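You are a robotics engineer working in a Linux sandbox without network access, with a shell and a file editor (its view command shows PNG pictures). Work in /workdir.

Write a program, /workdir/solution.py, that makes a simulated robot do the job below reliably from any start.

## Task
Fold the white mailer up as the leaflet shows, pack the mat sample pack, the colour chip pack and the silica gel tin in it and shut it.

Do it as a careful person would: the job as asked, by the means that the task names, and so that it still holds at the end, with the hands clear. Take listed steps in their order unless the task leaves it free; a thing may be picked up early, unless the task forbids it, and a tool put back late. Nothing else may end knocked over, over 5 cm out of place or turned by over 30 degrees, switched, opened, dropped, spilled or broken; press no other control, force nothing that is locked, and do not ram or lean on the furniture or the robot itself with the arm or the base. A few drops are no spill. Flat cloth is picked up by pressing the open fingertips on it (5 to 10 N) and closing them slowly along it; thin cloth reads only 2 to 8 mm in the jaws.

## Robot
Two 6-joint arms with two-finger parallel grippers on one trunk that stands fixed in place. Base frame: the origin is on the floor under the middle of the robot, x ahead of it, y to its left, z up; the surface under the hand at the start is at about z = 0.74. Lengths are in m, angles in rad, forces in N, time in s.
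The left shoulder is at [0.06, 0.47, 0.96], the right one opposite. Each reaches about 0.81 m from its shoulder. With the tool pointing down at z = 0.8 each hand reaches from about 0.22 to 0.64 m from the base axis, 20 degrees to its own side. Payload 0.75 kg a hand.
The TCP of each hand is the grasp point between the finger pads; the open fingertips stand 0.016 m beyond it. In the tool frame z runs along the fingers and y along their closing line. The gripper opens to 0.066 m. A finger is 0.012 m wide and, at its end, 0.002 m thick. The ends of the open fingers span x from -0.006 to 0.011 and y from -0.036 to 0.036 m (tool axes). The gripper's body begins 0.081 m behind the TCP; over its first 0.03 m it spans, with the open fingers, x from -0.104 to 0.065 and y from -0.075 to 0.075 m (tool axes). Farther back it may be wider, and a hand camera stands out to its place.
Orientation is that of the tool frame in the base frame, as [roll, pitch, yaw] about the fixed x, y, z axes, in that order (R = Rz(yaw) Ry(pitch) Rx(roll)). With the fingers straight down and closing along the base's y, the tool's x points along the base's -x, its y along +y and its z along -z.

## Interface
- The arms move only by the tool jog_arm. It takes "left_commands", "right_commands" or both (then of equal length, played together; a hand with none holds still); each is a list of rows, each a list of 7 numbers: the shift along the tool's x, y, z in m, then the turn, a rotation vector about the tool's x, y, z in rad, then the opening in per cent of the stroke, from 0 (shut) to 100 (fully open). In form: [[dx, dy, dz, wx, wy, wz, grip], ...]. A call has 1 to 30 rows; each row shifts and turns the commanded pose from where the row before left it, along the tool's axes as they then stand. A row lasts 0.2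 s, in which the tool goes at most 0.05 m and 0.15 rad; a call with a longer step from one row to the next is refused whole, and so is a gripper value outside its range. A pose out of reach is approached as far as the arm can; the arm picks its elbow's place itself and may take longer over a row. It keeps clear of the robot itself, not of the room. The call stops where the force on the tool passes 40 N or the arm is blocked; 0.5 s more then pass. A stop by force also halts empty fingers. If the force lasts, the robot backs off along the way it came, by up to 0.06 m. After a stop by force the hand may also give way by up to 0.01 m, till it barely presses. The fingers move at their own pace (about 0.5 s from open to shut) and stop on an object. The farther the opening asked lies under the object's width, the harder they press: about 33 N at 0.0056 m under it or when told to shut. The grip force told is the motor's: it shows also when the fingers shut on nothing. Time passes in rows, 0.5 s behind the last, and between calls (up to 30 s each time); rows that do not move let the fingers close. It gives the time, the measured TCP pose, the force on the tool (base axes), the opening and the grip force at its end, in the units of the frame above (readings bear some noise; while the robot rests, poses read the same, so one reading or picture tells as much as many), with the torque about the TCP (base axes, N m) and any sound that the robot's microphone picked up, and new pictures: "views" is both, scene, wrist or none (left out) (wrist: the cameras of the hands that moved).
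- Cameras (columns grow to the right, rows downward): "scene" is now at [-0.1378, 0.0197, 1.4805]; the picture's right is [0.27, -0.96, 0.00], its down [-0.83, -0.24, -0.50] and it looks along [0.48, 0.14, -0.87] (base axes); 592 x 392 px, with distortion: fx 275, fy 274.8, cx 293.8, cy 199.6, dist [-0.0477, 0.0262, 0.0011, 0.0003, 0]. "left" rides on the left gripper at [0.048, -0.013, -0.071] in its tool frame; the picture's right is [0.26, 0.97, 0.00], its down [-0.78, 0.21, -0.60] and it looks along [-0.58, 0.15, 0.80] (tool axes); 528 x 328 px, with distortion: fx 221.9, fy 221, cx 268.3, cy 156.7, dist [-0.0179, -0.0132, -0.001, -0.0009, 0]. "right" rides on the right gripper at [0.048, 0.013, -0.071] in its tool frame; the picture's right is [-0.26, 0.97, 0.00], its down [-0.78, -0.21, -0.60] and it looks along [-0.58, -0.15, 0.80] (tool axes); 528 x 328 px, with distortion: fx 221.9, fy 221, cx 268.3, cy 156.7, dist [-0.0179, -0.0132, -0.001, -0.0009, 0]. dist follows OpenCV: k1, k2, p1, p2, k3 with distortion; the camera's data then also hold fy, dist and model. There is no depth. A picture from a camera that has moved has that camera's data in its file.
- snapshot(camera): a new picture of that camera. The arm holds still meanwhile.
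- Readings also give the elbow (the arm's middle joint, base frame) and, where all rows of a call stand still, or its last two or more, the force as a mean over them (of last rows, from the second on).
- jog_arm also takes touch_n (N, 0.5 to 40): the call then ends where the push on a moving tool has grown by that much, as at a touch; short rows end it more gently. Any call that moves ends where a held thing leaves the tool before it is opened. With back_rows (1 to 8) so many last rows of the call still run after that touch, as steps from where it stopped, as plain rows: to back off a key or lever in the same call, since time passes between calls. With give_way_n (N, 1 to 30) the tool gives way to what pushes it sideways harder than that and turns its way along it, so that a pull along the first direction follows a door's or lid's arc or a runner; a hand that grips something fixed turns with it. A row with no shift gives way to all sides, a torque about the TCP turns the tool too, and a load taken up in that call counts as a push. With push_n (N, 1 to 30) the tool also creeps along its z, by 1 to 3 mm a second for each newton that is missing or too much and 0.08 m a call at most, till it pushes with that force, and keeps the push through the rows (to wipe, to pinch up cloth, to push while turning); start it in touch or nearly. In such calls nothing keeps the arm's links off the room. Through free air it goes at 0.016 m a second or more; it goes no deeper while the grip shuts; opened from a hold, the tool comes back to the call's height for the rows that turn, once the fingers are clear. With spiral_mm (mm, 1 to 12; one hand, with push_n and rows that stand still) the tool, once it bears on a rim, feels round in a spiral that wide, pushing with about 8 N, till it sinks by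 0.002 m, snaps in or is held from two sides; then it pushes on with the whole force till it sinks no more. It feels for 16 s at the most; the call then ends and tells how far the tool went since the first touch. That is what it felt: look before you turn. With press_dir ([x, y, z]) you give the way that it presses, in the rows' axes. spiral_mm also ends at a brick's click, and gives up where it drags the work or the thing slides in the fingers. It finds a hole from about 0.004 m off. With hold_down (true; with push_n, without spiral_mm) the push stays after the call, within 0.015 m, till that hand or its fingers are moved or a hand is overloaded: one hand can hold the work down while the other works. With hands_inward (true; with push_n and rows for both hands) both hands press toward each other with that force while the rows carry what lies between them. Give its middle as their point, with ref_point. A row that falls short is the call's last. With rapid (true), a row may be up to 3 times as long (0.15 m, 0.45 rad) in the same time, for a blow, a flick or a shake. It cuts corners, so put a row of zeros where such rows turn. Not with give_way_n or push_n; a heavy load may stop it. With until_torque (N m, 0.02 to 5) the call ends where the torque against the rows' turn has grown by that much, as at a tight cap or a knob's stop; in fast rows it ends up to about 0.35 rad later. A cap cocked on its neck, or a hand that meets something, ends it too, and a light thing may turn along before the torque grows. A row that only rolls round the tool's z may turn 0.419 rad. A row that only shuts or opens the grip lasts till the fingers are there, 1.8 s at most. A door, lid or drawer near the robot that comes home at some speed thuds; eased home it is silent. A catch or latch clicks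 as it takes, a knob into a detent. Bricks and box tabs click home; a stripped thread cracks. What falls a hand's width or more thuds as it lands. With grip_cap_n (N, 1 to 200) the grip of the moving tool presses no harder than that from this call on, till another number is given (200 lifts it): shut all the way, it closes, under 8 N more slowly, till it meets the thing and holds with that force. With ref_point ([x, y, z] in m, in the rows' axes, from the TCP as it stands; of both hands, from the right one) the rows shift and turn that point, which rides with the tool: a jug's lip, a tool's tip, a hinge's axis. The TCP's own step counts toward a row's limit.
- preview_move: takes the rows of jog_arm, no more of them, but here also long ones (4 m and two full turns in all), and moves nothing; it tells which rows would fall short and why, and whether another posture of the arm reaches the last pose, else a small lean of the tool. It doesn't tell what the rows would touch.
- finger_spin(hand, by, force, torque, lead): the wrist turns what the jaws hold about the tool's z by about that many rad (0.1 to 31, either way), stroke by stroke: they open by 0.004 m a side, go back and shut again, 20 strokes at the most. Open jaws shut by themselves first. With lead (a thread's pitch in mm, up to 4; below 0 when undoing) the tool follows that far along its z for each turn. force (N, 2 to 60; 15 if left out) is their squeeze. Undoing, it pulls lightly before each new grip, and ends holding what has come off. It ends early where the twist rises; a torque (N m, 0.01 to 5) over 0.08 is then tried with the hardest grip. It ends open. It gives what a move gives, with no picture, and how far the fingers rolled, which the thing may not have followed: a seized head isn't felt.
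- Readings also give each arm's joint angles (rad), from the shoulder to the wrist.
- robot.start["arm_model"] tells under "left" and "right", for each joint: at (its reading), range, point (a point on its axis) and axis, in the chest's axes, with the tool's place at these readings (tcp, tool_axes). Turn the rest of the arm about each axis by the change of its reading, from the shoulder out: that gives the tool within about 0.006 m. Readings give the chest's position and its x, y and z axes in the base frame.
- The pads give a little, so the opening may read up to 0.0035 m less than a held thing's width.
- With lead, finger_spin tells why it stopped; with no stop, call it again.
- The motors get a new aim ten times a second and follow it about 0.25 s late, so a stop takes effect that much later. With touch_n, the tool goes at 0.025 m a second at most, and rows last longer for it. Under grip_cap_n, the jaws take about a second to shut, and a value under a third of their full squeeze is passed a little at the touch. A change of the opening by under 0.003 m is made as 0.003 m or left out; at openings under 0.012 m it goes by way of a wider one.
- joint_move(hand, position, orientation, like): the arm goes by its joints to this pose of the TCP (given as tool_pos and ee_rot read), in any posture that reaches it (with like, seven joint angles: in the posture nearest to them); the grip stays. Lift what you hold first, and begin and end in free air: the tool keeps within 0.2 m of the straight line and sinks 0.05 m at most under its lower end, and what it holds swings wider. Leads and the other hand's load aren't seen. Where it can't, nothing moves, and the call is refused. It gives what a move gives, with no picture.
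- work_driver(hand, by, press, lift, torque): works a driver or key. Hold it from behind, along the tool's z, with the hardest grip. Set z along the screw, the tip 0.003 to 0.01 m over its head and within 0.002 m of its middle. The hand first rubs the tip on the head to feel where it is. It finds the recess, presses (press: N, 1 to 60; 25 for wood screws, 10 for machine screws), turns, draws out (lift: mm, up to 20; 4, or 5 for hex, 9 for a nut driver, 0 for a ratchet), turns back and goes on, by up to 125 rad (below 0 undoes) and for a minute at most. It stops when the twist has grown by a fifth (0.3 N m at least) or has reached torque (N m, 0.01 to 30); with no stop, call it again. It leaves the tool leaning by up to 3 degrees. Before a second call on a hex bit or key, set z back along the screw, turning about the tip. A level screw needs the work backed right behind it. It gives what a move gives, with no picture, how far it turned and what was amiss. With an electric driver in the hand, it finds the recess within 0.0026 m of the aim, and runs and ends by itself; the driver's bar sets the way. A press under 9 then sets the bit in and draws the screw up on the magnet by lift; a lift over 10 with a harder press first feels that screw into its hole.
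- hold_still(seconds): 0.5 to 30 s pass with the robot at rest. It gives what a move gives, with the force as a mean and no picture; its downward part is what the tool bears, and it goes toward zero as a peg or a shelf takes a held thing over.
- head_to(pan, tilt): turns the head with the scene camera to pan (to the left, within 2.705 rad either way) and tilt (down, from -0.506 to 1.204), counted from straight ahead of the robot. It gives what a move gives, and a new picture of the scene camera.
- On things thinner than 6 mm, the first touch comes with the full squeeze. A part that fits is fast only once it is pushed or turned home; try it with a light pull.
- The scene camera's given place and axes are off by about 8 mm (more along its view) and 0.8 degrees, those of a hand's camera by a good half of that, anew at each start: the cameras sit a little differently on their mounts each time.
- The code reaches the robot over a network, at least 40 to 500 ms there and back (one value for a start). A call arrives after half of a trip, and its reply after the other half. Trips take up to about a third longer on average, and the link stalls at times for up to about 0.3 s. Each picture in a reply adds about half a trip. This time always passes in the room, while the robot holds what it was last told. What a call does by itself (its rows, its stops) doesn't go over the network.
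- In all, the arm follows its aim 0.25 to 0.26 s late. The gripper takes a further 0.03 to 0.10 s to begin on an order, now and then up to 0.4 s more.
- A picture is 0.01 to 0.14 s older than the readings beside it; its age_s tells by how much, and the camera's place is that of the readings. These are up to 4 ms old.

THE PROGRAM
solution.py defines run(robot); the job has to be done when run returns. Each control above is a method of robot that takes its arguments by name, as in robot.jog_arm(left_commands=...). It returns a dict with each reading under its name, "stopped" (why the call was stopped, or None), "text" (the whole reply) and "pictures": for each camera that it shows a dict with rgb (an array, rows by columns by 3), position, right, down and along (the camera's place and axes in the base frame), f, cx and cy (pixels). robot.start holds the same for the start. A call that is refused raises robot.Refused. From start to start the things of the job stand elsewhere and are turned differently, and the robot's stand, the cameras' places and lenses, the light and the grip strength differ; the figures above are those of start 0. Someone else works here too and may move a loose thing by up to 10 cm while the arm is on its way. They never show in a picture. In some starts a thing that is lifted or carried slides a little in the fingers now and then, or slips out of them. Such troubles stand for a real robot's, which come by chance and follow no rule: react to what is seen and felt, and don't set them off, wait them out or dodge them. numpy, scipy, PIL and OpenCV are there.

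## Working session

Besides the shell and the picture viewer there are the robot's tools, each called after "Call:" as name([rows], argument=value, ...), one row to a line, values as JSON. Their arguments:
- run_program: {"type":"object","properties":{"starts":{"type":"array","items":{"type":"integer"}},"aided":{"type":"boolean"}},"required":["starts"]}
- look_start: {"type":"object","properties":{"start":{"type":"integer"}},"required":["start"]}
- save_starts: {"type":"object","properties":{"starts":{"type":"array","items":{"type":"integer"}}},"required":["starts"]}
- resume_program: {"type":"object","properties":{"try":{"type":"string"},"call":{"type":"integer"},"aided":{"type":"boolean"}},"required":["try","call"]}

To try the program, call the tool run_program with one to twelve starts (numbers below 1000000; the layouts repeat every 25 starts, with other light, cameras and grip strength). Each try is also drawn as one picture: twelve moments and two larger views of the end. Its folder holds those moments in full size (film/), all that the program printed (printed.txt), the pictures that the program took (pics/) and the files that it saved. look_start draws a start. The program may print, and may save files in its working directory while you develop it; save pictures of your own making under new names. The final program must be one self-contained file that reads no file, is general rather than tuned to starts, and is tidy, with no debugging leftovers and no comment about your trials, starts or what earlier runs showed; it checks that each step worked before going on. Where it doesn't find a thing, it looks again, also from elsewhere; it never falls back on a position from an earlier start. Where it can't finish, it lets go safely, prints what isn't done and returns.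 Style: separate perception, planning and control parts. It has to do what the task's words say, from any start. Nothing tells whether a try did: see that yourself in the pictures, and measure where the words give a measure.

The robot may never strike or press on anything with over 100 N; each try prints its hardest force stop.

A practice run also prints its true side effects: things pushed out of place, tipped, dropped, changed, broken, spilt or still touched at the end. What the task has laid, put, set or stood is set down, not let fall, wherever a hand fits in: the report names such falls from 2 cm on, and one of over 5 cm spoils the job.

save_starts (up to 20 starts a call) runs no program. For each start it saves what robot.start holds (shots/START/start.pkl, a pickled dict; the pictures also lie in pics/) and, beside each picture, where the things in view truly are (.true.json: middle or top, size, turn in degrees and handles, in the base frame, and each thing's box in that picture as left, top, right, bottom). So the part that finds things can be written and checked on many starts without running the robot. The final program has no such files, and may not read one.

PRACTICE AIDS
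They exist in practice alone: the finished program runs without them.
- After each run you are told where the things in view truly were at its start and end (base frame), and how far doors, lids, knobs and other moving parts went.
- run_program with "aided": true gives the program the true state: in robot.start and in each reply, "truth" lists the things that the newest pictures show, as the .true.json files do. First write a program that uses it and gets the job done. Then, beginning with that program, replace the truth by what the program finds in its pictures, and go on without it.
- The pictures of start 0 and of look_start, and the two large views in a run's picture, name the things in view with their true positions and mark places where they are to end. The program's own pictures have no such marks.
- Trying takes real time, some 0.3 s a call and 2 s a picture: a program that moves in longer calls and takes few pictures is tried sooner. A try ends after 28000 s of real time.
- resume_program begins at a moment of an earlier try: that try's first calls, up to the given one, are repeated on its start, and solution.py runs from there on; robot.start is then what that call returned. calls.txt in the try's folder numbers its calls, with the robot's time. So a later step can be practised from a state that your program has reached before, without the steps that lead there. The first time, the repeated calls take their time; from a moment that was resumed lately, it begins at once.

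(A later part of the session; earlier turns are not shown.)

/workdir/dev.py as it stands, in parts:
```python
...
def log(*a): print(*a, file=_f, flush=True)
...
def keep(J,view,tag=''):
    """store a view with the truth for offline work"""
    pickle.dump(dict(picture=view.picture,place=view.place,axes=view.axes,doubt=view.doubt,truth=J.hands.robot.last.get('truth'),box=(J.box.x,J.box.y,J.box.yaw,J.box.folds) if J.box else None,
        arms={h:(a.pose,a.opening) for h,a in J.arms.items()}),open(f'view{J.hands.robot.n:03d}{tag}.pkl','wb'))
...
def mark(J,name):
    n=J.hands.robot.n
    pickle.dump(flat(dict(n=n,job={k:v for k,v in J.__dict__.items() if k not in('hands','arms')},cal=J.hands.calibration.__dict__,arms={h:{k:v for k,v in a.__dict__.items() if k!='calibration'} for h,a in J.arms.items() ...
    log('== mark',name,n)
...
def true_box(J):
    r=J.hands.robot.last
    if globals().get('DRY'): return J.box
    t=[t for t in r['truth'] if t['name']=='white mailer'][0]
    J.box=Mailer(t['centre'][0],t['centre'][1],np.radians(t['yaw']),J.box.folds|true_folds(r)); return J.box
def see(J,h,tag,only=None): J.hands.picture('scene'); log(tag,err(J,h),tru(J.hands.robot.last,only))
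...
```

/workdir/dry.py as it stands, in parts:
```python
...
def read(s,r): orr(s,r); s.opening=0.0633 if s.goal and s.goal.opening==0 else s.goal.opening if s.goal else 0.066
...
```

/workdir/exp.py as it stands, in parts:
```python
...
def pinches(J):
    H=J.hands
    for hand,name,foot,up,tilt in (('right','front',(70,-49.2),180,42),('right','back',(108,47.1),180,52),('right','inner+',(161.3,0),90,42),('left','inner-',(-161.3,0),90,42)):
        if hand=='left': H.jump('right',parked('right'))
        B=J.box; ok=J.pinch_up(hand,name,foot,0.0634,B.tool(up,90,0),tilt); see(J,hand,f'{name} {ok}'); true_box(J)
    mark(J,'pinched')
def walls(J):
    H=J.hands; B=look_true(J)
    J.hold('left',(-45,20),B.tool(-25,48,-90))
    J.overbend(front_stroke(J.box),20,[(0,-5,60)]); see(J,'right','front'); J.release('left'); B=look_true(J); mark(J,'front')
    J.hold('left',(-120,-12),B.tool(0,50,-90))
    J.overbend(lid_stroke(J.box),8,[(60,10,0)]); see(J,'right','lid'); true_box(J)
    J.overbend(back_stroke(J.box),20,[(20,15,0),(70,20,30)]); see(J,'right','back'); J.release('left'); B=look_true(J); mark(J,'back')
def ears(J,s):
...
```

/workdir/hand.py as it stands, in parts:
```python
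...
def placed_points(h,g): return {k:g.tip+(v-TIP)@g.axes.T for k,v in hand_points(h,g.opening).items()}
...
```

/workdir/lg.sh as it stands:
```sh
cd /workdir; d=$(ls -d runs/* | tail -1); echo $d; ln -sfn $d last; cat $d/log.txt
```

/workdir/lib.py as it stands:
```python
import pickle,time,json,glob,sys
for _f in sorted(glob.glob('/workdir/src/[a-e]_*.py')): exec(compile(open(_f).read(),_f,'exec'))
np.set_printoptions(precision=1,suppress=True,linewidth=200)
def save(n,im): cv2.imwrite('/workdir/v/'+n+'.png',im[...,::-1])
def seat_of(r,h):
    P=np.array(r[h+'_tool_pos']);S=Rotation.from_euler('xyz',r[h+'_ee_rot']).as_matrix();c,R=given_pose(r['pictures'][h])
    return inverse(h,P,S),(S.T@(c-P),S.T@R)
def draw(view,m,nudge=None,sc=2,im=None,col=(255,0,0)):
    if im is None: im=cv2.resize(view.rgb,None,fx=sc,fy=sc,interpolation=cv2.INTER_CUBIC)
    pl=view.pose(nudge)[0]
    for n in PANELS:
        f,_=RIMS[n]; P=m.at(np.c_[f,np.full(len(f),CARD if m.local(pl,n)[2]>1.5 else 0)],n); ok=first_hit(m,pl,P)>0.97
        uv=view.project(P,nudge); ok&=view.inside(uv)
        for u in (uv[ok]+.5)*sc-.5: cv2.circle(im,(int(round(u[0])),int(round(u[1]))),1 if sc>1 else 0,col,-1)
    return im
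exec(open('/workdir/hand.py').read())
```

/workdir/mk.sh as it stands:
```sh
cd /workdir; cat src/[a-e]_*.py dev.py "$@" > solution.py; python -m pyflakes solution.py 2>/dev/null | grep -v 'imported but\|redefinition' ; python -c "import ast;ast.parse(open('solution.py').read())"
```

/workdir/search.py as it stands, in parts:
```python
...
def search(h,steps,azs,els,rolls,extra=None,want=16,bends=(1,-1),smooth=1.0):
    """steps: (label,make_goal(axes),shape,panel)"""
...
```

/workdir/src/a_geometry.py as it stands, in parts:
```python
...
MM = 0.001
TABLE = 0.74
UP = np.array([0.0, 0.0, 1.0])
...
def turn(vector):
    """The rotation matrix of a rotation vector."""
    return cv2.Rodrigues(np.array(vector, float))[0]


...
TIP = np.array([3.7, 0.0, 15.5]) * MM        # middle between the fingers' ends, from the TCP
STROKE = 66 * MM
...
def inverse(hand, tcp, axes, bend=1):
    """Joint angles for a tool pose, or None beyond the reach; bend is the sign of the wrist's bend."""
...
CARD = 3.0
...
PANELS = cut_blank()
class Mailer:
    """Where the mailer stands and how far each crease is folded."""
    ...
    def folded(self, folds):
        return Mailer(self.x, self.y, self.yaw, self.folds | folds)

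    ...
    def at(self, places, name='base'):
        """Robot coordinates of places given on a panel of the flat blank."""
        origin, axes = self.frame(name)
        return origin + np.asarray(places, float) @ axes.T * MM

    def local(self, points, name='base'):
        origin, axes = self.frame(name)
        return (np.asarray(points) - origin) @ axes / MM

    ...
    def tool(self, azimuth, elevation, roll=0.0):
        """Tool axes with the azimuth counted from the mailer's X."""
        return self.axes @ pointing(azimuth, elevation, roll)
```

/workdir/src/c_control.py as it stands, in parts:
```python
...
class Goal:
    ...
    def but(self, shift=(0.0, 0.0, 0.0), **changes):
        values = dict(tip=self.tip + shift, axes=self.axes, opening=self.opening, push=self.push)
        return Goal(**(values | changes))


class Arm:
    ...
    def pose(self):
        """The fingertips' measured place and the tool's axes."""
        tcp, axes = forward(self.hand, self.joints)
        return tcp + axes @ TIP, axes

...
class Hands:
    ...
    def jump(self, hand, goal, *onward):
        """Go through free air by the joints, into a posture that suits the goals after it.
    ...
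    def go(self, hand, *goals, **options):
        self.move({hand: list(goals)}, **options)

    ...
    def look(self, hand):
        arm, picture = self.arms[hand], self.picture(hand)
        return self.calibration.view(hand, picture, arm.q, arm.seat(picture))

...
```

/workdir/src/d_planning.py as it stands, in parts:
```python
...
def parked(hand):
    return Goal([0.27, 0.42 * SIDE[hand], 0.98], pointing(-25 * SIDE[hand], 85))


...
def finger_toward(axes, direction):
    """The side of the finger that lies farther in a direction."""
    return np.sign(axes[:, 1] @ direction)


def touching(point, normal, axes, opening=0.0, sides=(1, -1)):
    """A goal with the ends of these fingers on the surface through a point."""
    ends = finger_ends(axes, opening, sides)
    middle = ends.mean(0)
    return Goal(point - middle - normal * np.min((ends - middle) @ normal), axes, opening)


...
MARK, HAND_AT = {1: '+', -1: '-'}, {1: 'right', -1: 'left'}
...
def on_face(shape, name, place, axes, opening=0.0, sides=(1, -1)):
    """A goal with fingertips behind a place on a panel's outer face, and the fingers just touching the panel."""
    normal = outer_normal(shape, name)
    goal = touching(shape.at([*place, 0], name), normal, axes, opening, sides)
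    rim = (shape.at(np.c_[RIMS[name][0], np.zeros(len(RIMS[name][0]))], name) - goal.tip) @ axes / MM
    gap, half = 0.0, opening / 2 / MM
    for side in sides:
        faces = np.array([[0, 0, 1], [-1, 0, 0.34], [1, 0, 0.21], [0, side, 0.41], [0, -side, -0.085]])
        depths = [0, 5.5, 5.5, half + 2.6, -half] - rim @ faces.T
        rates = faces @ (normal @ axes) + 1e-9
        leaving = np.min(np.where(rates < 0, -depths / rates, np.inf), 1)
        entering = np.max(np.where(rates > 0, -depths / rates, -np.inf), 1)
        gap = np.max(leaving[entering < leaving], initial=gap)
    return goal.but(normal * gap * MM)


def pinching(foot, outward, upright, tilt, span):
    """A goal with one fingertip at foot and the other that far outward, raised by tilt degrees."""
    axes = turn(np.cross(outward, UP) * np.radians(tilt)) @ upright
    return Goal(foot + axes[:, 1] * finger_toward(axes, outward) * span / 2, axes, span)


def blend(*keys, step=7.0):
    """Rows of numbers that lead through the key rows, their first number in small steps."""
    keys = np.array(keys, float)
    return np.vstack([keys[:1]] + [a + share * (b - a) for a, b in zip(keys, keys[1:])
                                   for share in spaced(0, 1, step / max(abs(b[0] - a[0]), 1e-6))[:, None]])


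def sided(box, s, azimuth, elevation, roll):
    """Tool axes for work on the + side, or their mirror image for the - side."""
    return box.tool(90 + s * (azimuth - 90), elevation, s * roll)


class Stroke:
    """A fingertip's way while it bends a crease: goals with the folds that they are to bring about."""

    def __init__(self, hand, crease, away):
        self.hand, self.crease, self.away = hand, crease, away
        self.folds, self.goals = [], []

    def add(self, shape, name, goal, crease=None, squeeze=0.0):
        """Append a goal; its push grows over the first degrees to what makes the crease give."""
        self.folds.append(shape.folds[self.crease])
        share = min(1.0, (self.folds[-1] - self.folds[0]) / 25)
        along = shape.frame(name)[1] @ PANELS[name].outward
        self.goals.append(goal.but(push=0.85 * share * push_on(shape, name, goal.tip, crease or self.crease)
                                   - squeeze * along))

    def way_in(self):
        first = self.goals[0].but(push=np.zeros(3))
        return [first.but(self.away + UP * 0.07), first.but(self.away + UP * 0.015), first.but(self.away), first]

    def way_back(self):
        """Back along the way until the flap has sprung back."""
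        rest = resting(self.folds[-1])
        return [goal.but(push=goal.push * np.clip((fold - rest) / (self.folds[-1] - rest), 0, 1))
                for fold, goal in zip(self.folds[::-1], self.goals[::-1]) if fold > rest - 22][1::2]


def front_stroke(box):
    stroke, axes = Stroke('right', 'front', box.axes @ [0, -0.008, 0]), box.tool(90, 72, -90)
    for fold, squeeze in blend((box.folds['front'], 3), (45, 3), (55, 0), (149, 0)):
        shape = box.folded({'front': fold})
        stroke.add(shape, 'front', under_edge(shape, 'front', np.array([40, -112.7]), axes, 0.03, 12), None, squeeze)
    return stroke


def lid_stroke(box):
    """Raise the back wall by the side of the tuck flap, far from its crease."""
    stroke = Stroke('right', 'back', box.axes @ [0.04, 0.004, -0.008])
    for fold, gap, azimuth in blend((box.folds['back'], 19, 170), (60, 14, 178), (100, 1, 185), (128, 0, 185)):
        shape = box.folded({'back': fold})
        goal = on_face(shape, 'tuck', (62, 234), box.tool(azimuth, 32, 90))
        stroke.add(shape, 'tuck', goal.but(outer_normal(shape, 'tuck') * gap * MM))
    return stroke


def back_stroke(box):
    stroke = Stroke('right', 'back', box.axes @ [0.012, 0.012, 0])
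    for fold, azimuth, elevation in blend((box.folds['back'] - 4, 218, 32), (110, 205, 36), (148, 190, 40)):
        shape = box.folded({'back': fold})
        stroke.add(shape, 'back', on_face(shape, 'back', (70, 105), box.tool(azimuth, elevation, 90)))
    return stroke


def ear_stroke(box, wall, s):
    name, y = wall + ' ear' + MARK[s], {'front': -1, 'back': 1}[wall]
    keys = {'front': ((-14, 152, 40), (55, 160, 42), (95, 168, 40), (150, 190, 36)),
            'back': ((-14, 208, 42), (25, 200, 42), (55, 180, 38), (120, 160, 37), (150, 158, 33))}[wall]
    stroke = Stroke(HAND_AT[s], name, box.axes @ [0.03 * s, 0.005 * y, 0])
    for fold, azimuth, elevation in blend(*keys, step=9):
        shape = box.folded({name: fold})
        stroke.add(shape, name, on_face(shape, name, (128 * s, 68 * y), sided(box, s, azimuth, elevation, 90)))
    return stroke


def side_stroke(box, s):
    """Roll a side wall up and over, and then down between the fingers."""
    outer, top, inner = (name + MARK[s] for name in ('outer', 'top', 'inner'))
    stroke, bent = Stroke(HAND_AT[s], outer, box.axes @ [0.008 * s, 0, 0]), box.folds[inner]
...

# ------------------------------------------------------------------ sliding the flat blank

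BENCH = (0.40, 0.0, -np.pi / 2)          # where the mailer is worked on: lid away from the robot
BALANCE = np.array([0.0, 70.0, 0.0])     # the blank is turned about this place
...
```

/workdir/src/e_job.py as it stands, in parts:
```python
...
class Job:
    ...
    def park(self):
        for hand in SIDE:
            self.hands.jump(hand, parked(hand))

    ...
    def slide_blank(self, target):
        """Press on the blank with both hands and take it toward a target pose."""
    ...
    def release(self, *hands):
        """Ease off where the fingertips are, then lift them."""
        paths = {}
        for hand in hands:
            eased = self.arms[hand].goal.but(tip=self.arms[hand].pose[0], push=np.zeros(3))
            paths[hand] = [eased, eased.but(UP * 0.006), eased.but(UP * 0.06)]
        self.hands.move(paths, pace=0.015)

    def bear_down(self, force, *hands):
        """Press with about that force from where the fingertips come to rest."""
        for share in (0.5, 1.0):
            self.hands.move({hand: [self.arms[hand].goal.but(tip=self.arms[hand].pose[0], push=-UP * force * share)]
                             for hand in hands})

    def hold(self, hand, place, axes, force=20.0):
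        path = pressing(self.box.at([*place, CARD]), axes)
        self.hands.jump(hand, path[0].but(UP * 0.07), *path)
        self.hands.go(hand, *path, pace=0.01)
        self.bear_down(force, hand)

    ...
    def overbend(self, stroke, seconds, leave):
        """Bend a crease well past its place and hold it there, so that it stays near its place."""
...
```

```bash
cd /workdir && python - <<'EOF'
import re
p='src/d_planning.py'; s=open(p).read()
s=s.replace("""        faces = np.array([[0, 0, 1], [-1, 0, 0.34], [1, 0, 0.21], [0, side, 0.41], [0, -side, -0.085]])
        depths = [0, 5.5, 5.5, half + 2.6, -half] - rim @ faces.T
""","""        faces = np.array([[0, 0, 1], [0, 0, -1], [-1, 0, 0.34], [1, 0, 0.21], [0, side, 0.41], [0, -side, -0.085]])
        depths = [0, 97, 5.5, 5.5, half + 2.6, -half] - rim @ faces.T
""")
a=s.index('def front_stroke'); b=s.index('# ------------------------------------------------------------------ sliding')
s=s[:a]+'''def front_stroke(box):
    stroke, axes = Stroke('right', 'front', box.axes @ [0, -0.008, 0]), box.tool(90, 72, -90)
    for fold, depth, squeeze in blend((box.folds['front'], 8, 3), (45, 11, 3), (55, 12, 0), (149, 12, 0)):
        shape = box.folded({'front': fold})
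        goal = on_face(shape, 'front', (40, depth - 112.7), axes, 0.03, [finger_toward(axes, -UP)])
        stroke.add(shape, 'front', goal, None, squeeze)
    return stroke


def back_stroke(box):
    """Raise the back wall by the side of the tuck flap, far from its crease, then bear on the lid."""
    stroke = Stroke('right', 'back', box.axes @ [0.04, 0.004, -0.008])
    for fold, place, azimuth in blend((box.folds['back'], 234, 170), (60, 234, 178), (105, 234, 185),
                                      (135, 170, 188), (149, 150, 188)):
        shape, name = box.folded({'back': fold}), 'tuck' if place > 214 else 'lid'
        stroke.add(shape, name, on_face(shape, name, (64, place), box.tool(azimuth, 32, 90)))
    return stroke


def ear_stroke(box, wall, s):
    name, y = wall + ' ear' + MARK[s], {'front': -1, 'back': 1}[wall]
    keys = {'front': ((-14, 165, 34), (55, 168, 42), (100, 172, 40), (158, 185, 32)),
            'back': ((-14, 192, 44), (25, 190, 38), (60, 170, 44), (100, 160, 37), (158, 160, 31))}[wall]
    stroke = Stroke(HAND_AT[s], name, box.axes @ [0.03 * s, 0.005 * y, 0])
    for fold, azimuth, elevation in blend(*keys, step=9):
        shape = box.folded({name: fold})
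        stroke.add(shape, name, on_face(shape, name, (128 * s, 72 * y), sided(box, s, azimuth, elevation, 90)))
    return stroke


def side_stroke(box, s):
    """Roll a side wall up and over, and then down between the fingers."""
    outer, top, inner = (name + MARK[s] for name in ('outer', 'top', 'inner'))
    stroke, bent = Stroke(HAND_AT[s], outer, box.axes @ [0.008 * s, 0, 0]), box.folds[inner]
    for _, *folds, depth, elevation, opening in blend(
            (0, 0, 0, bent, 10, 62, 24), (35, 25, 2, bent + 10, 14, 62, 24), (100, 90, 5, bent + 10, 20, 62, 24),
            (150, 90, 52, bent + 16, 20, 75, 10), (180, 90, 76, bent + 18, 16, 89, 0)):
        shape, axes = box.folded(dict(zip((outer, top, inner), folds))), sided(box, s, 180, elevation, -90)
        goal = on_face(shape, inner, ((224.7 - depth) * s, -8), axes, opening * MM,
                       [finger_toward(axes, s * box.axes[:, 0])])
        stroke.add(shape, inner, goal, outer if folds[0] < 90 else top)
    axes = sided(box, s, 180, 90, -90)
    for _, *folds, share in blend((0, 90, 76, bent + 18, 0.1), (8, 90, 82, bent + 20, 1.0), (22, 90, 90, bent + 26, 1.0),
                                  (55, 90, 90, 82, 1.0)):
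        shape = box.folded(dict(zip((outer, top, inner), folds)))
        sides, place = [finger_toward(axes, -s * box.axes[:, 0])], (209 * s, -8)
        gap = 103 - s * box.local(shape.at([*place, 0], inner))[0]
        stroke.add(shape, inner, on_face(shape, inner, place, axes, share * gap * MM, sides), inner)
    return stroke


'''+s[b:]
open(p,'w').write(s)
p='exp.py'; s=open(p).read()
s=s.replace("""    J.hold('left',(-120,-12),B.tool(0,50,-90))
    J.overbend(lid_stroke(J.box),8,[(60,10,0)]); see(J,'right','lid'); true_box(J)
    J.overbend(back_stroke(J.box),20,[(20,15,0),(70,20,30)]);""","""    J.hold('left',(-128,-15),B.tool(0,45,-90))
    J.overbend(back_stroke(J.box),20,[(60,10,0)]);""")
open(p,'w').write(s)
EOF
sh mk.sh exp.py; python dry.py
```

```text
 call 62 pinch_up:1060 n11 room 0.45 r/body/deck:4@10
 call 63 bear_down:1045 n4 room 0.45 r/body/deck:4@3
 call 64 bear_down:1045 n4 room 0.45 r/body/deck:4@3
 call 78 pinch_up:1075 n6 room 0.41 r/tip/outer+:-3@0
 call 108 start_stroke:1084 n10 room 0.44 r/fing/deck:-10@8 r/body/deck:-7@8
 call 109 start_stroke:1085 n21 room 0.39 r/body/deck:-7@0 r/fing/deck:-6@0
 call 121 start_stroke:1084 n14 room 0.12 r/fing/tuck:-1@13
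 call 123 start_stroke:1085 n59 room 0.12 r/fing/tuck:-2@10 r/fing/wing+:1@46
 call 126 overbend:1093 n23 room 0.57 r/fing/tuck:-1@16
 call 135 start_stroke:1084 n13 room 0.51 r/body/deck:-16@8 r/cam/deck:-16@8 r/wrist/deck:-4@8 r/fing/front ear+:-1@12
 call 136 start_stroke:1085 n22 room 0.47 r/cam/deck:-10@0 r/body/deck:-8@0 r/d405/wing+:-3@21 r/fing/front ear+:-1@0 r/wrist/deck:1@0
 call 139 overbend:1093 n13 room 0.48 r/d405/wing+:-1@0
 call 142 start_stroke:1084 n13 room 0.40 r/fing/back ear+:0@12
 call 143 start_stroke:1085 n26 room 0.40 r/fing/back ear+:0@4 r/body/wing+:5@25
Traceback (most recent call last):
  File "solution.py", line 1145, in run
    try: exp(J)
         ~~~^^^
  File "solution.py", line 1179, in exp
    pinches(J); walls(J); ears(J,1); roll(J,1)
                                     ~~~~^^^^^
  File "solution.py", line 1177, in roll
    S=side_stroke(B,s); J.start_stroke(S); see(J,h,'rolled')
                        ~~~~~~~~~~~~~~^^^
  File "solution.py", line 1083, in start_stroke
    self.hands.jump(stroke.hand, *way_in, *stroke.goals)
    ~~~~~~~~~~~~~~~^^^^^^^^^^^^^^^^^^^^^^^^^^^^^^^^^^^^^
  File "solution.py", line 688, in jump
    q = arm.order(arm.solve(goal), goal.push)
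                  ~~~~~~~~~^^^^^^
  File "solution.py", line 616, in solve
    raise Trouble(f'the {self.hand} hand does not reach {np.round(goal.tip, 3)}')
Trouble: the right hand does not reach [ 0.4 -0.2  0.8]
```

```bash
cd /workdir && cat > t.py <<'EOF'
exec(open('lib.py').read())
np.set_printoptions(precision=2)
for bx in (0.40,0.42):
  B=Mailer(bx,0,-np.pi/2,{'front':85,'back':85,'inner+':22,'inner-':22,'front ear+':88,'back ear+':88})
  S=side_stroke(B,1)
  for g in S.goals[::5]:
    print(B.local(g.tip).round(0),round(g.opening*1000),[inverse('right',g.tip-g.axes@TIP,g.axes,b) for b in (1,)])
EOF
python t.py
```

```text
[203.  -8.  17.] 24 [array([0.47, 0.51, 2.03, 0.91, 0.56, 2.83])]
[173.  -8.  73.] 24 [array([0.54, 0.39, 1.96, 0.72, 0.66, 3.13])]
[123.  -8. 107.] 24 [array([ 0.64,  0.39,  1.82,  0.61,  0.72, -2.92])]
[ 64.  -8. 108.] 24 [array([ 0.75,  0.49,  1.64,  0.54,  0.74, -2.75])]
[50. -8. 86.] 15 [array([ 0.81,  0.59,  1.5 ,  0.32,  0.83, -2.52])]
[48. -8. 61.] 6 [array([ 0.87,  0.71,  1.34,  0.13,  0.98, -2.34])]
[68. -8. 44.] 27 [array([ 0.89,  0.77,  1.27,  0.  ,  1.1 , -2.26])]
[87. -8. 26.] 33 [array([ 0.86,  0.75,  1.37,  0.  ,  1.02, -2.28])]
[203.  -8.  17.] 24 [array([0.44, 0.54, 1.96, 0.85, 0.6 , 2.88])]
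[173.  -8.  73.] 24 [array([0.51, 0.43, 1.89, 0.7 , 0.69, 3.14])]
[123.  -8. 107.] 24 [array([ 0.61,  0.43,  1.74,  0.59,  0.76, -2.92])]
[ 64.  -8. 108.] 24 [array([ 0.72,  0.53,  1.57,  0.53,  0.78, -2.75])]
[50. -8. 86.] 15 [array([ 0.78,  0.63,  1.42,  0.32,  0.87, -2.54])]
[48. -8. 61.] 6 [array([ 0.84,  0.75,  1.25,  0.13,  1.02, -2.36])]
[68. -8. 44.] 27 [array([ 0.86,  0.81,  1.19,  0.  ,  1.15, -2.29])]
[87. -8. 26.] 33 [array([ 0.83,  0.79,  1.28,  0.  ,  1.06, -2.31])]
```

```bash
cd /workdir && cat > t.py <<'EOF'
exec(open('lib.py').read())
np.set_printoptions(precision=2)
d=pickle.load(open('shots/7/start.pkl','rb'))
print([j['range'] for j in d['arm_model']['right']['joints']] if 'joints' in d['arm_model']['right'] else d['arm_model']['right'])
B=Mailer(0.415,0,-np.pi/2)
for o in ((180,62,-90),(180,70,-90),(170,62,-90),(160,62,-90),(180,62,-70),(180,62,-110),(190,62,-90),(165,68,-80),(165,68,-100),(180,70,-70),(180,70,-110)):
    A=B.tool(*o); print(o,[inverse('right',B.at(p)-A@TIP,A)[3:] for p in ((230,-8,10),(170,-8,70),(64,-8,108))],B.axes.T@A[:,1])
EOF
python t.py
```

```text
{'at': [1.07146, 0.38956, 0.0, 1.04388, 0.00157, 1.72456, 1.06675], 'range': [[-3.05433, 3.05433], [-1.81514, 1.22173], [0.0, 0.0], [0.03491, 3.10669], [-3.05433, 3.05433], [-1.8326, 2.19911], [-3.05433, 3.05433]], 'point': [[0.06, -0.47, -0.048], [0.06, -0.47, 0.0], [0.06, -0.47, 0.0], [0.1409, -0.3216, 0.2549], [0.2358, -0.1477, 0.2823], [0.2832, -0.0607, 0.296], [0.2823, -0.0622, 0.1913]], 'axis': [[0.0, 0.0, 1.0], [-0.8779, 0.4789, 0.0], [0.0, 0.0, 0.0], [-0.8779, 0.4789, 0.0], [0.4743, 0.8696, 0.1369], [-0.878, 0.4787, 0.0015], [-0.0092, -0.0138, -0.9999]], 'slides': [False, False, False, False, False, False, False], 'tcp': [0.2815, -0.0635, 0.0963], 'tool_axes': [[-1.0, -0.004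, 0.0085], [-0.0041, 0.9999, -0.0137], [-0.0084, -0.0138, -0.9999]]}
(180, 62, -90) [array([0.9 , 0.59, 2.77]), array([0.71, 0.68, 3.13]), array([ 0.53,  0.77, -2.75])] [ 0.88 -0.   -0.47]
(180, 70, -90) [array([0.6 , 0.58, 3.1 ]), array([ 0.45,  0.72, -2.87]), array([ 0.32,  0.89, -2.55])] [ 0.94 -0.   -0.34]
(170, 62, -90) [array([1.01, 0.48, 2.83]), array([ 0.72,  0.56, -2.99]), array([ 0.47,  0.66, -2.53])] [ 0.87 -0.15 -0.47]
(160, 62, -90) [array([1.13, 0.37, 2.9 ]), array([ 0.69,  0.45, -2.79]), array([ 0.37,  0.58, -2.27])] [ 0.83 -0.3  -0.47]
(180, 62, -70) [array([0.89, 0.59, 3.12]), array([ 0.7 ,  0.68, -2.79]), array([ 0.53,  0.77, -2.4 ])] [ 0.83 -0.34 -0.44]
(180, 62, -110) [array([0.9 , 0.59, 2.41]), array([0.71, 0.68, 2.78]), array([ 0.53,  0.77, -3.1 ])] [ 0.83  0.34 -0.44]
(190, 62, -90) [array([0.8 , 0.7 , 2.69]), array([0.67, 0.79, 3.  ]), array([ 0.55,  0.89, -2.93])] [ 0.87  0.15 -0.47]
(165, 68, -80) [array([ 0.72,  0.44, -2.87]), array([ 0.46,  0.58, -2.46]), array([ 0.27,  0.75, -2.08])] [ 0.84 -0.4  -0.37]
(165, 68, -100) [array([0.73, 0.43, 3.05]), array([ 0.46,  0.57, -2.81]), array([ 0.28,  0.74, -2.43])] [ 0.93 -0.07 -0.37]
(180, 70, -70) [array([ 0.6 ,  0.58, -2.83]), array([ 0.44,  0.72, -2.52]), array([ 0.32,  0.89, -2.2 ])] [ 0.88 -0.34 -0.32]
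(180, 70, -110) [array([0.6 , 0.58, 2.74]), array([0.45, 0.72, 3.06]), array([ 0.32,  0.89, -2.9 ])] [ 0.88  0.34 -0.32]
```

```bash
cd /workdir && python - <<'EOF'
p='src/d_planning.py'; s=open(p).read()
s=s.replace("sided(box, s, 180, elevation, -90)","astride(box, s, elevation)").replace("axes = sided(box, s, 180, 90, -90)","axes = astride(box, s, 90)")
s=s.replace("* s, -8)","* s, 0)")
s=s.replace('''class Stroke:''','''def astride(box, s, elevation):
    """Tool axes with the fingers closing across a side wall, and the hand leaning clear of the lid."""
    return turn(box.axes[:, 0] * np.radians(24)) @ sided(box, s, 180, elevation, 90)


class Stroke:''')
s=s.replace("BENCH = (0.40,","BENCH = (0.42,")
open(p,'w').write(s)
p='exp.py'; s=open(p).read()
s=s.replace("    pinches(J); walls","    J.slide_blank(Mailer(*BENCH)); J.park(); see(J,'right','slid'); true_box(J); mark(J,'slid')\n    pinches(J); walls")
open(p,'w').write(s)
EOF
sh mk.sh exp.py; python dry.py
```

```text
^^^^^^^^^^^^^^^^^^^^^^^^^^^^^^^^^^^^^^^^^^
                          for angle in spaced(-1.2, tilt, 4)], pace=0.006)
                          ^^^^^^^^^^^^^^^^^^^^^^^^^^^^^^^^^^^^^^^^^^^^^^^^
  File "solution.py", line 722, in go
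    self.move({hand: list(goals)}, **options)
    ~~~~~~~~~^^^^^^^^^^^^^^^^^^^^^^^^^^^^^^^^
  File "/workdir/dry.py", line 30, in move
    trace.clear(); cur={h:x.goal for h,x in s.arms.items()}; om(s,paths,*a,**k)
                                                             ~~^^^^^^^^^^^^^^^^
  File "solution.py", line 709, in move
    postures = [self.arms[hand].aim] + [self.arms[hand].solve(goal) for goal in goals]
                                        ~~~~~~~~~~~~~~~~~~~~~^^^^^^
  File "solution.py", line 616, in solve
    raise Trouble(f'the {self.hand} hand does not reach {np.round(goal.tip, 3)}')
Trouble: the right hand does not reach [ 0.3 -0.1  0.8]
```

```bash
cd /workdir && sed -i 's/BENCH = (0.42,/BENCH = (0.415,/' src/d_planning.py && sed -i "s/(70,-49.2),180,42/(104,-47.4),180,44/; s/(108,47.1)/(104,47.4)/" exp.py && sh mk.sh exp.py; python dry.py
```

```text
 call 76 pinch_up:1073 n24 room 0.07 
 call 78 pinch_up:1080 n6 room 0.07 
 call 79 release:1045 n6 room 0.07 
 call 88 pinch_up:1080 n6 room 0.39 r/tip/outer+:-3@0
oke(stroke)
    ~~~~~~~~~~~~~~~~~^^^^^^^^
  File "solution.py", line 1089, in start_stroke
    self.hands.go(stroke.hand, *way_in, pace=0.01)
    ~~~~~~~~~~~~~^^^^^^^^^^^^^^^^^^^^^^^^^^^^^^^^^
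  File "solution.py", line 722, in go
    self.move({hand: list(goals)}, **options)
    ~~~~~~~~~^^^^^^^^^^^^^^^^^^^^^^^^^^^^^^^^
  File "/workdir/dry.py", line 30, in move
    trace.clear(); cur={h:x.goal for h,x in s.arms.items()}; om(s,paths,*a,**k)
                                                             ~~^^^^^^^^^^^^^^^^
  File "solution.py", line 709, in move
    postures = [self.arms[hand].aim] + [self.arms[hand].solve(goal) for goal in goals]
                                        ~~~~~~~~~~~~~~~~~~~~~^^^^^^
  File "solution.py", line 616, in solve
    raise Trouble(f'the {self.hand} hand does not reach {np.round(goal.tip, 3)}')
Trouble: the right hand does not reach [ 0.7 -0.1  0.8]
```

```bash
cd /workdir && python - <<'EOF'
p='src/d_planning.py'; s=open(p).read()
a=s.index('def back_stroke'); b=s.index('def ear_stroke')
s=s[:a]+'''def back_stroke(box):
    """Raise the back wall by the lid's wing, far from its crease, then bear on the lid."""
    stroke = Stroke('right', 'back', box.axes @ [0.035, 0.004, -0.006])
    for fold, x, y, azimuth in blend((box.folds['back'], 120, 174, 182), (95, 120, 174, 190),
                                     (128, 75, 150, 192), (149, 70, 140, 190)):
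        shape = box.folded({'back': fold})
        stroke.add(shape, 'lid', on_face(shape, 'wing+', (x, y), box.tool(azimuth, 32, 90)))
    return stroke


'''+s[b:]
open(p,'w').write(s)
EOF
sed -i "s/(104,-47.4),180,44/(104,-47.4),180,42/" exp.py; sh mk.sh exp.py; python dry.py
```

```text
 call 88 pinch_up:1080 n6 room 0.39 r/tip/outer+:-3@0
 call 131 start_stroke:1089 n13 room 0.00 r/fing/wing+:-1@12
 call 133 start_stroke:1090 n48 room 0.00 r/fing/wing+:-2@12
 call 136 overbend:1098 n20 room 0.38 r/fing/wing+:0@14
 call 145 start_stroke:1089 n13 room 0.57 r/fing/front ear+:-1@12
 call 146 start_stroke:1090 n22 room 0.41 r/d405/wing+:-3@21 r/fing/front ear+:-1@0
 call 149 overbend:1098 n13 room 0.43 r/d405/wing+:-1@0
 call 152 start_stroke:1089 n13 room 0.27 r/fing/back ear+:0@12
 call 153 start_stroke:1090 n26 room 0.27 r/fing/back ear+:0@4 r/body/wing+:5@25
 call 161 start_stroke:1090 n56 room 0.19 r/tip/inner+:-4@46 r/fing/top+:-2@46 r/fing/inner+:-2@46 r/d405/lid:5@55 r/d405/wing+:5@55
```

```bash
cd /workdir && cat > t.py <<'EOF'
exec(open('lib.py').read()); exec(open('search.py').read())
B=Mailer(0.415,0,-np.pi/2,{'front':85,'back':0,'inner+':22,'inner-':22})
def pts(h,g): return np.vstack(list(placed_points(h,g).values()))[::3]
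def st(B,crease,name,fp,**k):
    return [(f,(lambda S,place:lambda A:on_face(S,name,place,A,**k))(B.folded({crease:f}),place),B.folded({crease:f}),name) for f,place in fp]
X=pts('left',touching(B.at([-128,-15,3]),UP,B.tool(0,45,-90)))
print('back'); search('right',st(B,'back','wing+',[(26,(122,174)),(50,(122,174)),(75,(122,174)),(95,(120,174)),(128,(75,150)),(148,(70,140))]),range(150,221,10),range(11,54,7),(90,-90,135,45),X)
B=B.folded({'back':85}); X=pts('left',touching(B.at([-45,-15,3]),UP,B.tool(0,65,90)))
print('front ear'); search('right',st(B,'front ear+','front ear+',[(f,(128,-74)) for f in (-10,25,60,100,130,158)]),range(130,221,10),range(23,74,7),(90,135,45),X)
print('back ear'); search('right',st(B.folded({'front ear+':90}),'back ear+','back ear+',[(f,(128,74)) for f in (-10,25,60,100,130,158)]),range(130,231,10),range(23,74,7),(90,135,45),X)
EOF
python t.py
```

```text
back
bend 1 cost 24.0 26: (160, 25, 90) c4 q5 0.8 | 50: (170, 25, 90) c6 q5 0.9 | 75: (180, 11, 90) c59 q5 1.2 | 95: (180, 11, 90) c53 q5 1.2 | 128: (180, 11, 90) c7 q5 1.2 | 148: (180, 11, 90) c5 q5 1.2
bend -1 cost 24.0 26: (160, 25, 90) c4 q5 -0.8 | 50: (170, 25, 90) c6 q5 -0.9 | 75: (180, 11, 90) c59 q5 -1.2 | 95: (180, 11, 90) c53 q5 -1.2 | 128: (180, 11, 90) c7 q5 -1.2 | 148: (180, 11, 90) c5 q5 -1.2
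front ear
bend 1 cost 9.9 -10: (160, 23, 90) c8 q5 1.1 | 25: (160, 37, 90) c26 q5 0.7 | 60: (160, 37, 90) c17 q5 0.6 | 100: (160, 37, 90) c20 q5 0.6 | 130: (170, 30, 90) c14 q5 0.8 | 158: (180, 23, 90) c7 q5 1.0
bend -1 cost 7.2 -10: (150, 30, 90) c13 q5 -0.9 | 25: (150, 37, 90) c31 q5 -0.7 | 60: (150, 37, 90) c19 q5 -0.6 | 100: (160, 37, 90) c20 q5 -0.6 | 130: (170, 30, 90) c14 q5 -0.8 | 158: (180, 23, 90) c7 q5 -1.0
back ear
bend 1 cost 10.7 -10: (180, 23, 90) c6 q5 1.1 | 25: (180, 30, 90) c13 q5 0.9 | 60: (170, 37, 90) c17 q5 0.7 | 100: (160, 37, 90) c21 q5 0.6 | 130: (160, 30, 90) c14 q5 0.7 | 158: (150, 37, 90) c10 q5 0.4
bend -1 cost 10.7 -10: (180, 23, 90) c6 q5 -1.1 | 25: (180, 30, 90) c13 q5 -0.9 | 60: (170, 37, 90) c17 q5 -0.7 | 100: (160, 37, 90) c21 q5 -0.6 | 130: (160, 30, 90) c14 q5 -0.7 | 158: (150, 37, 90) c10 q5 -0.4
```

```bash
cd /workdir && python - <<'EOF'
p='src/d_planning.py'; s=open(p).read()
s=s.replace('''    for fold, x, y, azimuth in blend((box.folds['back'], 120, 174, 182), (95, 120, 174, 190),
                                     (128, 75, 150, 192), (149, 70, 140, 190)):''','''    for fold, x, y, *way in blend((box.folds['back'], 121, 174, 166, 26), (60, 121, 174, 176, 24),
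                                  (95, 120, 174, 184, 22), (128, 75, 150, 188, 24), (149, 70, 140, 186, 26)):''').replace("box.tool(azimuth, 32, 90)","box.tool(*way, 90)")
s=s.replace("((-14, 165, 34), (55, 168, 42), (100, 172, 40), (158, 185, 32))","((-14, 160, 33), (25, 160, 37), (100, 162, 37), (130, 170, 30), (158, 178, 26))")
s=s.replace("((-14, 192, 44), (25, 190, 38), (60, 170, 44), (100, 160, 37), (158, 160, 31))","((-14, 187, 33), (25, 182, 34), (60, 170, 38), (100, 160, 37), (158, 156, 31))").replace("72 * y","74 * y")
open(p,'w').write(s)
EOF
sh mk.sh exp.py; python dry.py
```

```text
 call 88 pinch_up:1080 n6 room 0.39 r/tip/outer+:-3@0
 call 131 start_stroke:1089 n13 room 0.14 r/fing/wing+:-1@12
 call 133 start_stroke:1090 n47 room 0.14 r/fing/wing+:-1@40
 call 136 overbend:1098 n20 room 0.40 r/fing/wing+:-1@2
 call 145 start_stroke:1089 n13 room 0.45 r/fing/front ear+:-1@12
 call 146 start_stroke:1090 n23 room 0.40 r/fing/front ear+:-1@0
 call 152 start_stroke:1089 n13 room 0.25 r/fing/back ear+:0@12
 call 153 start_stroke:1090 n22 room 0.25 r/fing/back ear+:0@4
 call 161 start_stroke:1090 n56 room 0.19 r/tip/inner+:-4@46 r/fing/top+:-2@46 r/fing/inner+:-2@46 r/d405/lid:5@55 r/d405/wing+:5@55
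```

Call:
resume_program(try="018_start7", call=60, aided=true)

```text
start 7: the program ran to its end; ended at 221 s after 57 calls; force stops 1, the hardest at 42 N; side effects: sm box is still touched; sm box front is still touched; picture: runs/028_start7/film.png
truly, at the start (base frame, m): white mailer middle [0.354, 0.041, 0.741], turned -92.0 degrees; mat sample pack middle [0.621, -0.254, 0.748], turned 118.0 degrees; white mailer inside top [0.358, 0.041, 0.743], turned -92.0 degrees; colour chip pack middle [0.417, 0.331, 0.748], turned -97.0 degrees; silica gel tin middle [0.554, 0.305, 0.748], turned -56.0 degrees; white mailer left inner wall middle [0.36, 0.237, 0.741], turned to 0.0 degrees (shut 90.0, open 0.0); white mailer right front ear middle [0.269, -0.075, 0.741], turned to -0.0 degrees (shut 90.0, open 0.0); white mailer right outer wall middle [0.351, -0.088, 0.741], turned to -0.0 degrees (shut 90.0, open 0.0); white mailer left wall top middle [0.359, 0.204, 0.741], turned to 0.0 degrees (shut 90.0, open 0.0); white mailer right wall top middle [0.35, -0.122, 0.741], turned to 0.0 degrees (shut 90.0, open 0.0); white mailer right inner wall middle [0.349, -0.155, 0.741], turned to 0.0 degrees (shut 90.0, open 0.0); white mailer front wall middle [0.272, 0.043, 0.741], turned to -0.0 degrees (shut 90.0, open 0.0); white mailer left back ear middle [0.439, 0.156, 0.741], turned to 0.0 degrees (shut 90.0, open 0.0); white mailer left outer wall middle [0.358, 0.17, 0.741], turned to -0.0 degrees (shut 90.0, open 0.0); white mailer left lid wing middle [0.522, 0.145, 0.741], turned to 0.0 degrees (shut 90.0, open 0.0); white mailer right back ear middle [0.433, -0.079, 0.741], turned to 0.0 degrees (shut 90.0, open 0.0)
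truly, at the end (base frame, m): white mailer middle [0.412, -0.013, 0.741], turned -91.0 degrees; mat sample pack middle [0.621, -0.254, 0.748], turned 118.0 degrees; white mailer inside top [0.416, -0.013, 0.743], turned -91.0 degrees; colour chip pack middle [0.417, 0.331, 0.748], turned -97.0 degrees; silica gel tin middle [0.554, 0.305, 0.748], turned -56.0 degrees; white mailer front wall middle [0.329, -0.012, 0.741], turned to -0.0 degrees (shut 90.0, open 0.0); white mailer left outer wall middle [0.414, 0.116, 0.742], turned to 0.1 degrees (shut 90.0, open 0.0); white mailer back wall middle [0.495, -0.014, 0.742], turned to 0.1 degrees (shut 90.0, open 0.0); white mailer right front ear middle [0.329, -0.129, 0.742], turned to 0.2 degrees (shut 90.0, open 0.0); white mailer left wall top middle [0.414, 0.15, 0.742], turned to -0.8 degrees (shut 90.0, open 0.0); white mailer left front ear middle [0.332, 0.106, 0.742], turned to 0.1 degrees (shut 90.0, open 0.0); white mailer left inner wall middle [0.415, 0.182, 0.752], turned to 20.5 degrees (shut 90.0, open 0.0); white mailer right outer wall middle [0.41, -0.142, 0.742], turned to 0.1 degrees (shut 90.0, open 0.0); white mailer left lid wing middle [0.578, 0.094, 0.742], turned to 0.0 degrees (shut 90.0, open 0.0); white mailer lid middle [0.576, -0.015, 0.742], turned to 0.0 degrees (shut 90.0, open 0.0); white mailer right back ear middle [0.492, -0.132, 0.742], turned to 0.3 degrees (shut 90.0, open 0.0)
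truly, parts that move: white mailer left inner wall turns from 90 (shut) to 0 (open) degrees: 0 at the start, 0 to 42.5 on the way, 20.5 at the end; white mailer right front ear turns from 90 (shut) to 0 (open) degrees: -0 at the start, -0 to 0.3 on the way, 0.2 at the end; white mailer right outer wall turns from 90 (shut) to 0 (open) degrees: -0 at the start, -0.1 to 0.1 on the way, 0.1 at the end; white mailer left wall top turns from 90 (shut) to 0 (open) degrees: 0 at the start, -0.8 to 0.9 on the way, -0.8 at the end; white mailer right wall top turns from 90 (shut) to 0 (open) degrees: 0 at the start, 0 to 1.2 on the way, 1.2 at the end; white mailer right inner wall turns from 90 (shut) to 0 (open) degrees: 0 at the start, -0.6 to 0 on the way, -0.5 at the end; white mailer front wall turns from 90 (shut) to 0 (open) degrees: -0 at the start, -0.4 to 0.1 on the way, -0 at the end; white mailer left back ear turns from 90 (shut) to 0 (open) degrees: 0 at the start, 0 to 0.1 on the way, 0.1 at the end
```

```bash
cd /workdir && sh lg.sh | cut -c1-240
```

```text
runs/028_start7
slid r e[-0.8  1.4  1. ] F[-0.8  2.2  1.2] box [417.   2. 741.] -91 t0
== mark slid 73
  pinch front 47.8 47.8 r e[-1.2 -9.3 -0.9] F[ 6.4 -6.1 25.1]
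front False r e[ 1.1 -0.7 -2.4] F[ 0.3  0.6 -2.3] box [408.   3. 742.] -92 t0
  pinch back 62.0 0.0 r e[ 10.9 -10.5 -24.6] F[-0.9  0.5  1.3]
back False r e[-1.2 -0.6 -0.2] F[-4.5  2.2 -2.6] box [415.   4. 742.] -90 t0
  pinch inner+ 60.7 0.0 r e[  3.4  -8.6 -15.6] F[ 3.8 -5.3  1. ]
inner+ False r e[ 0.8  0.7 -0.2] F[-1.6  0.8 -2.8] box [410. -16. 742.] -90 t0 top+=1
  pinch inner- 59.7 56.0 l e[0.1 0.  0.5] F[-2.4 -0.3 18.4]
inner- True l e[ 0.2  0.9 -0.6] F[ 0.9  0.5 -2.7] box [410. -16. 742.] -90 t0 inner-=20 top-=-1
== mark pinched 110
   ! 117 stopped in row 10 (right hand): the force on the tool passed its limit at 42 N (the readings are from after the stop); the commanded pose is now the measured one
1171, in walls
    J.overbend(front_stroke(J.box),20,[(0,-5,60)]); see(J,'right','front'); J.release('left'); B=look_true(J); mark(J,'front')
    ~~~~~~~~~~^^^^^^^^^^^^^^^^^^^^^^^^^^^^^^^^^^^^
  File "solution.py", line 1094, in overbend
    self.start_stroke(stroke)
    ~~~~~~~~~~~~~~~~~^^^^^^^^
  File "solution.py", line 1089, in start_stroke
    self.hands.go(stroke.hand, *way_in, pace=0.01)
    ~~~~~~~~~~~~~^^^^^^^^^^^^^^^^^^^^^^^^^^^^^^^^^
  File "solution.py", line 722, in go
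    self.move({hand: list(goals)}, **options)
    ~~~~~~~~~^^^^^^^^^^^^^^^^^^^^^^^^^^^^^^^^
  File "solution.py", line 719, in move
    raise Trouble(f'a move ended early: {reply["stopped"] or "out of reach"}')
<run_path>.Trouble: a move ended early: stopped in row 10 (right hand): the force on the tool passed its limit at 42 N (the readings are from after the stop); the commanded pose is now the measured one

calls 117 time 75
```

```bash
cd /workdir && cp exp.py exp_main.py && cat > exp.py <<'EOF'
RESUME='028_start7/mark_slid.pkl'
def rock(J,hand,name,foot,up):
    H=J.hands; B=J.box; arm=J.arms[hand]; foot=B.at([*foot,CARD]); outward=B.axes@PANELS[name].outward; U=B.tool(up,90,0)
    ax=np.cross(outward,UP)
    level=pinching(foot,outward,U,-1.0,STROKE)
    H.jump(hand,level.but(UP*0.07),level); H.go(hand,*[level.but(UP*h*MM) for h in (30,5,-1.5)],pace=0.008)
    J.bear_down(24.0,hand); foot=foot+arm.pose[0]-level.tip; push=arm.goal.push
    keep(J,H.look(hand),name)
    o=[]
    for t in (1,0,-1,-2,-3,-4,-5,-4,-3,-2,-1,0,1):
        g=pinching(foot,outward,U,t,STROKE).but(push=push); g=g.but(UP*max(0,np.radians(-t-2.3)*0.066))
        H.go(hand,g,g); r=H.robot.last; p,R=arm.pose
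        y=R[:,1]*finger_toward(R,outward)
        o.append([t,np.degrees(np.arcsin(y[2])),np.array(r[hand+'_torque'])@ax*10,arm.force[2],(p[2]-TABLE)*1000])
    log(name); log(np.array(o).T)
    J.release(hand); see(J,hand,name); true_box(J)
def exp(J):
    rock(J,'right','front',(104,-50.5),180); rock(J,'right','back',(104,50.5),180); rock(J,'right','inner+',(163.5,0),90)
    J.hands.jump('right',parked('right')); rock(J,'left','inner-',(-163.5,0),90)
EOF
sh mk.sh exp.py
```

```text
(no output)
```

Call:
resume_program(try="028_start7", call=73, aided=true)

```text
start 7: the program ran to its end; ended at 230 s after 81 calls; force stops 0; side effects: none; picture: runs/029_start7/film.png
truly, at the start (base frame, m): white mailer middle [0.354, 0.041, 0.741], turned -92.0 degrees; mat sample pack middle [0.621, -0.254, 0.748], turned 118.0 degrees; white mailer inside top [0.358, 0.041, 0.743], turned -92.0 degrees; colour chip pack middle [0.417, 0.331, 0.748], turned -97.0 degrees; silica gel tin middle [0.554, 0.305, 0.748], turned -56.0 degrees; white mailer left inner wall middle [0.36, 0.237, 0.741], turned to 0.0 degrees (shut 90.0, open 0.0); white mailer right front ear middle [0.269, -0.075, 0.741], turned to -0.0 degrees (shut 90.0, open 0.0); white mailer right outer wall middle [0.351, -0.088, 0.741], turned to -0.0 degrees (shut 90.0, open 0.0); white mailer left wall top middle [0.359, 0.204, 0.741], turned to 0.0 degrees (shut 90.0, open 0.0); white mailer right wall top middle [0.35, -0.122, 0.741], turned to 0.0 degrees (shut 90.0, open 0.0); white mailer right inner wall middle [0.349, -0.155, 0.741], turned to 0.0 degrees (shut 90.0, open 0.0); white mailer front wall middle [0.272, 0.043, 0.741], turned to -0.0 degrees (shut 90.0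, open 0.0); white mailer left back ear middle [0.439, 0.156, 0.741], turned to 0.0 degrees (shut 90.0, open 0.0); white mailer left outer wall middle [0.358, 0.17, 0.741], turned to -0.0 degrees (shut 90.0, open 0.0); white mailer left lid wing middle [0.522, 0.145, 0.741], turned to 0.0 degrees (shut 90.0, open 0.0); white mailer right back ear middle [0.433, -0.079, 0.741], turned to 0.0 degrees (shut 90.0, open 0.0)
truly, at the end (base frame, m): white mailer middle [0.417, 0.003, 0.742], turned -91.0 degrees; mat sample pack middle [0.621, -0.254, 0.748], turned 118.0 degrees; white mailer inside top [0.421, 0.003, 0.743], turned -91.0 degrees; colour chip pack middle [0.417, 0.331, 0.748], turned -97.0 degrees; silica gel tin middle [0.554, 0.305, 0.748], turned -56.0 degrees; white mailer left inner wall middle [0.421, 0.199, 0.742], turned to 0.4 degrees (shut 90.0, open 0.0); white mailer left wall top middle [0.42, 0.165, 0.742], turned to -0.3 degrees (shut 90.0, open 0.0); white mailer left outer wall middle [0.42, 0.132, 0.742], turned to 0.0 degrees (shut 90.0, open 0.0); white mailer left back ear middle [0.501, 0.119, 0.742], turned to 0.1 degrees (shut 90.0, open 0.0); white mailer left front ear middle [0.338, 0.122, 0.742], turned to 0.0 degrees (shut 90.0, open 0.0); white mailer left lid wing middle [0.584, 0.108, 0.742], turned to 0.0 degrees (shut 90.0, open 0.0); white mailer back wall middle [0.5, 0.001, 0.742], turned to -0.0 degrees (shut 90.0, open 0.0); white mailer front wall middle [0.334, 0.005, 0.742], turned to 0.1 degrees (shut 90.0, open 0.0); white mailer lid middle [0.581, -0.001, 0.742], turned to 0.1 degrees (shut 90.0, open 0.0); white mailer tuck flap middle [0.659, -0.003, 0.742], turned to -0.0 degrees (shut 90.0, open 0.0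); white mailer right back ear middle [0.496, -0.117, 0.742], turned to 0.2 degrees (shut 90.0, open 0.0)
truly, parts that move: white mailer left inner wall turns from 90 (shut) to 0 (open) degrees: 0 at the start, 0 to 0.4 on the way, 0.4 at the end; white mailer right front ear turns from 90 (shut) to 0 (open) degrees: -0 at the start, -0 to -0 on the way, 0 at the end; white mailer right outer wall turns from 90 (shut) to 0 (open) degrees: -0 at the start, -0.1 to -0 on the way, -0 at the end; white mailer left wall top turns from 90 (shut) to 0 (open) degrees: 0 at the start, -0.3 to 0.2 on the way, -0.3 at the end; white mailer right wall top turns from 90 (shut) to 0 (open) degrees: 0 at the start, 0 to 0.9 on the way, 0.9 at the end; white mailer right inner wall turns from 90 (shut) to 0 (open) degrees: 0 at the start, -0.1 to 0 on the way, -0.1 at the end; white mailer front wall turns from 90 (shut) to 0 (open) degrees: -0 at the start, -0 to 0.1 on the way, 0.1 at the end; white mailer left back ear turns from 90 (shut) to 0 (open) degrees: 0 at the start, 0 to 0.1 on the way, 0.1 at the end
```

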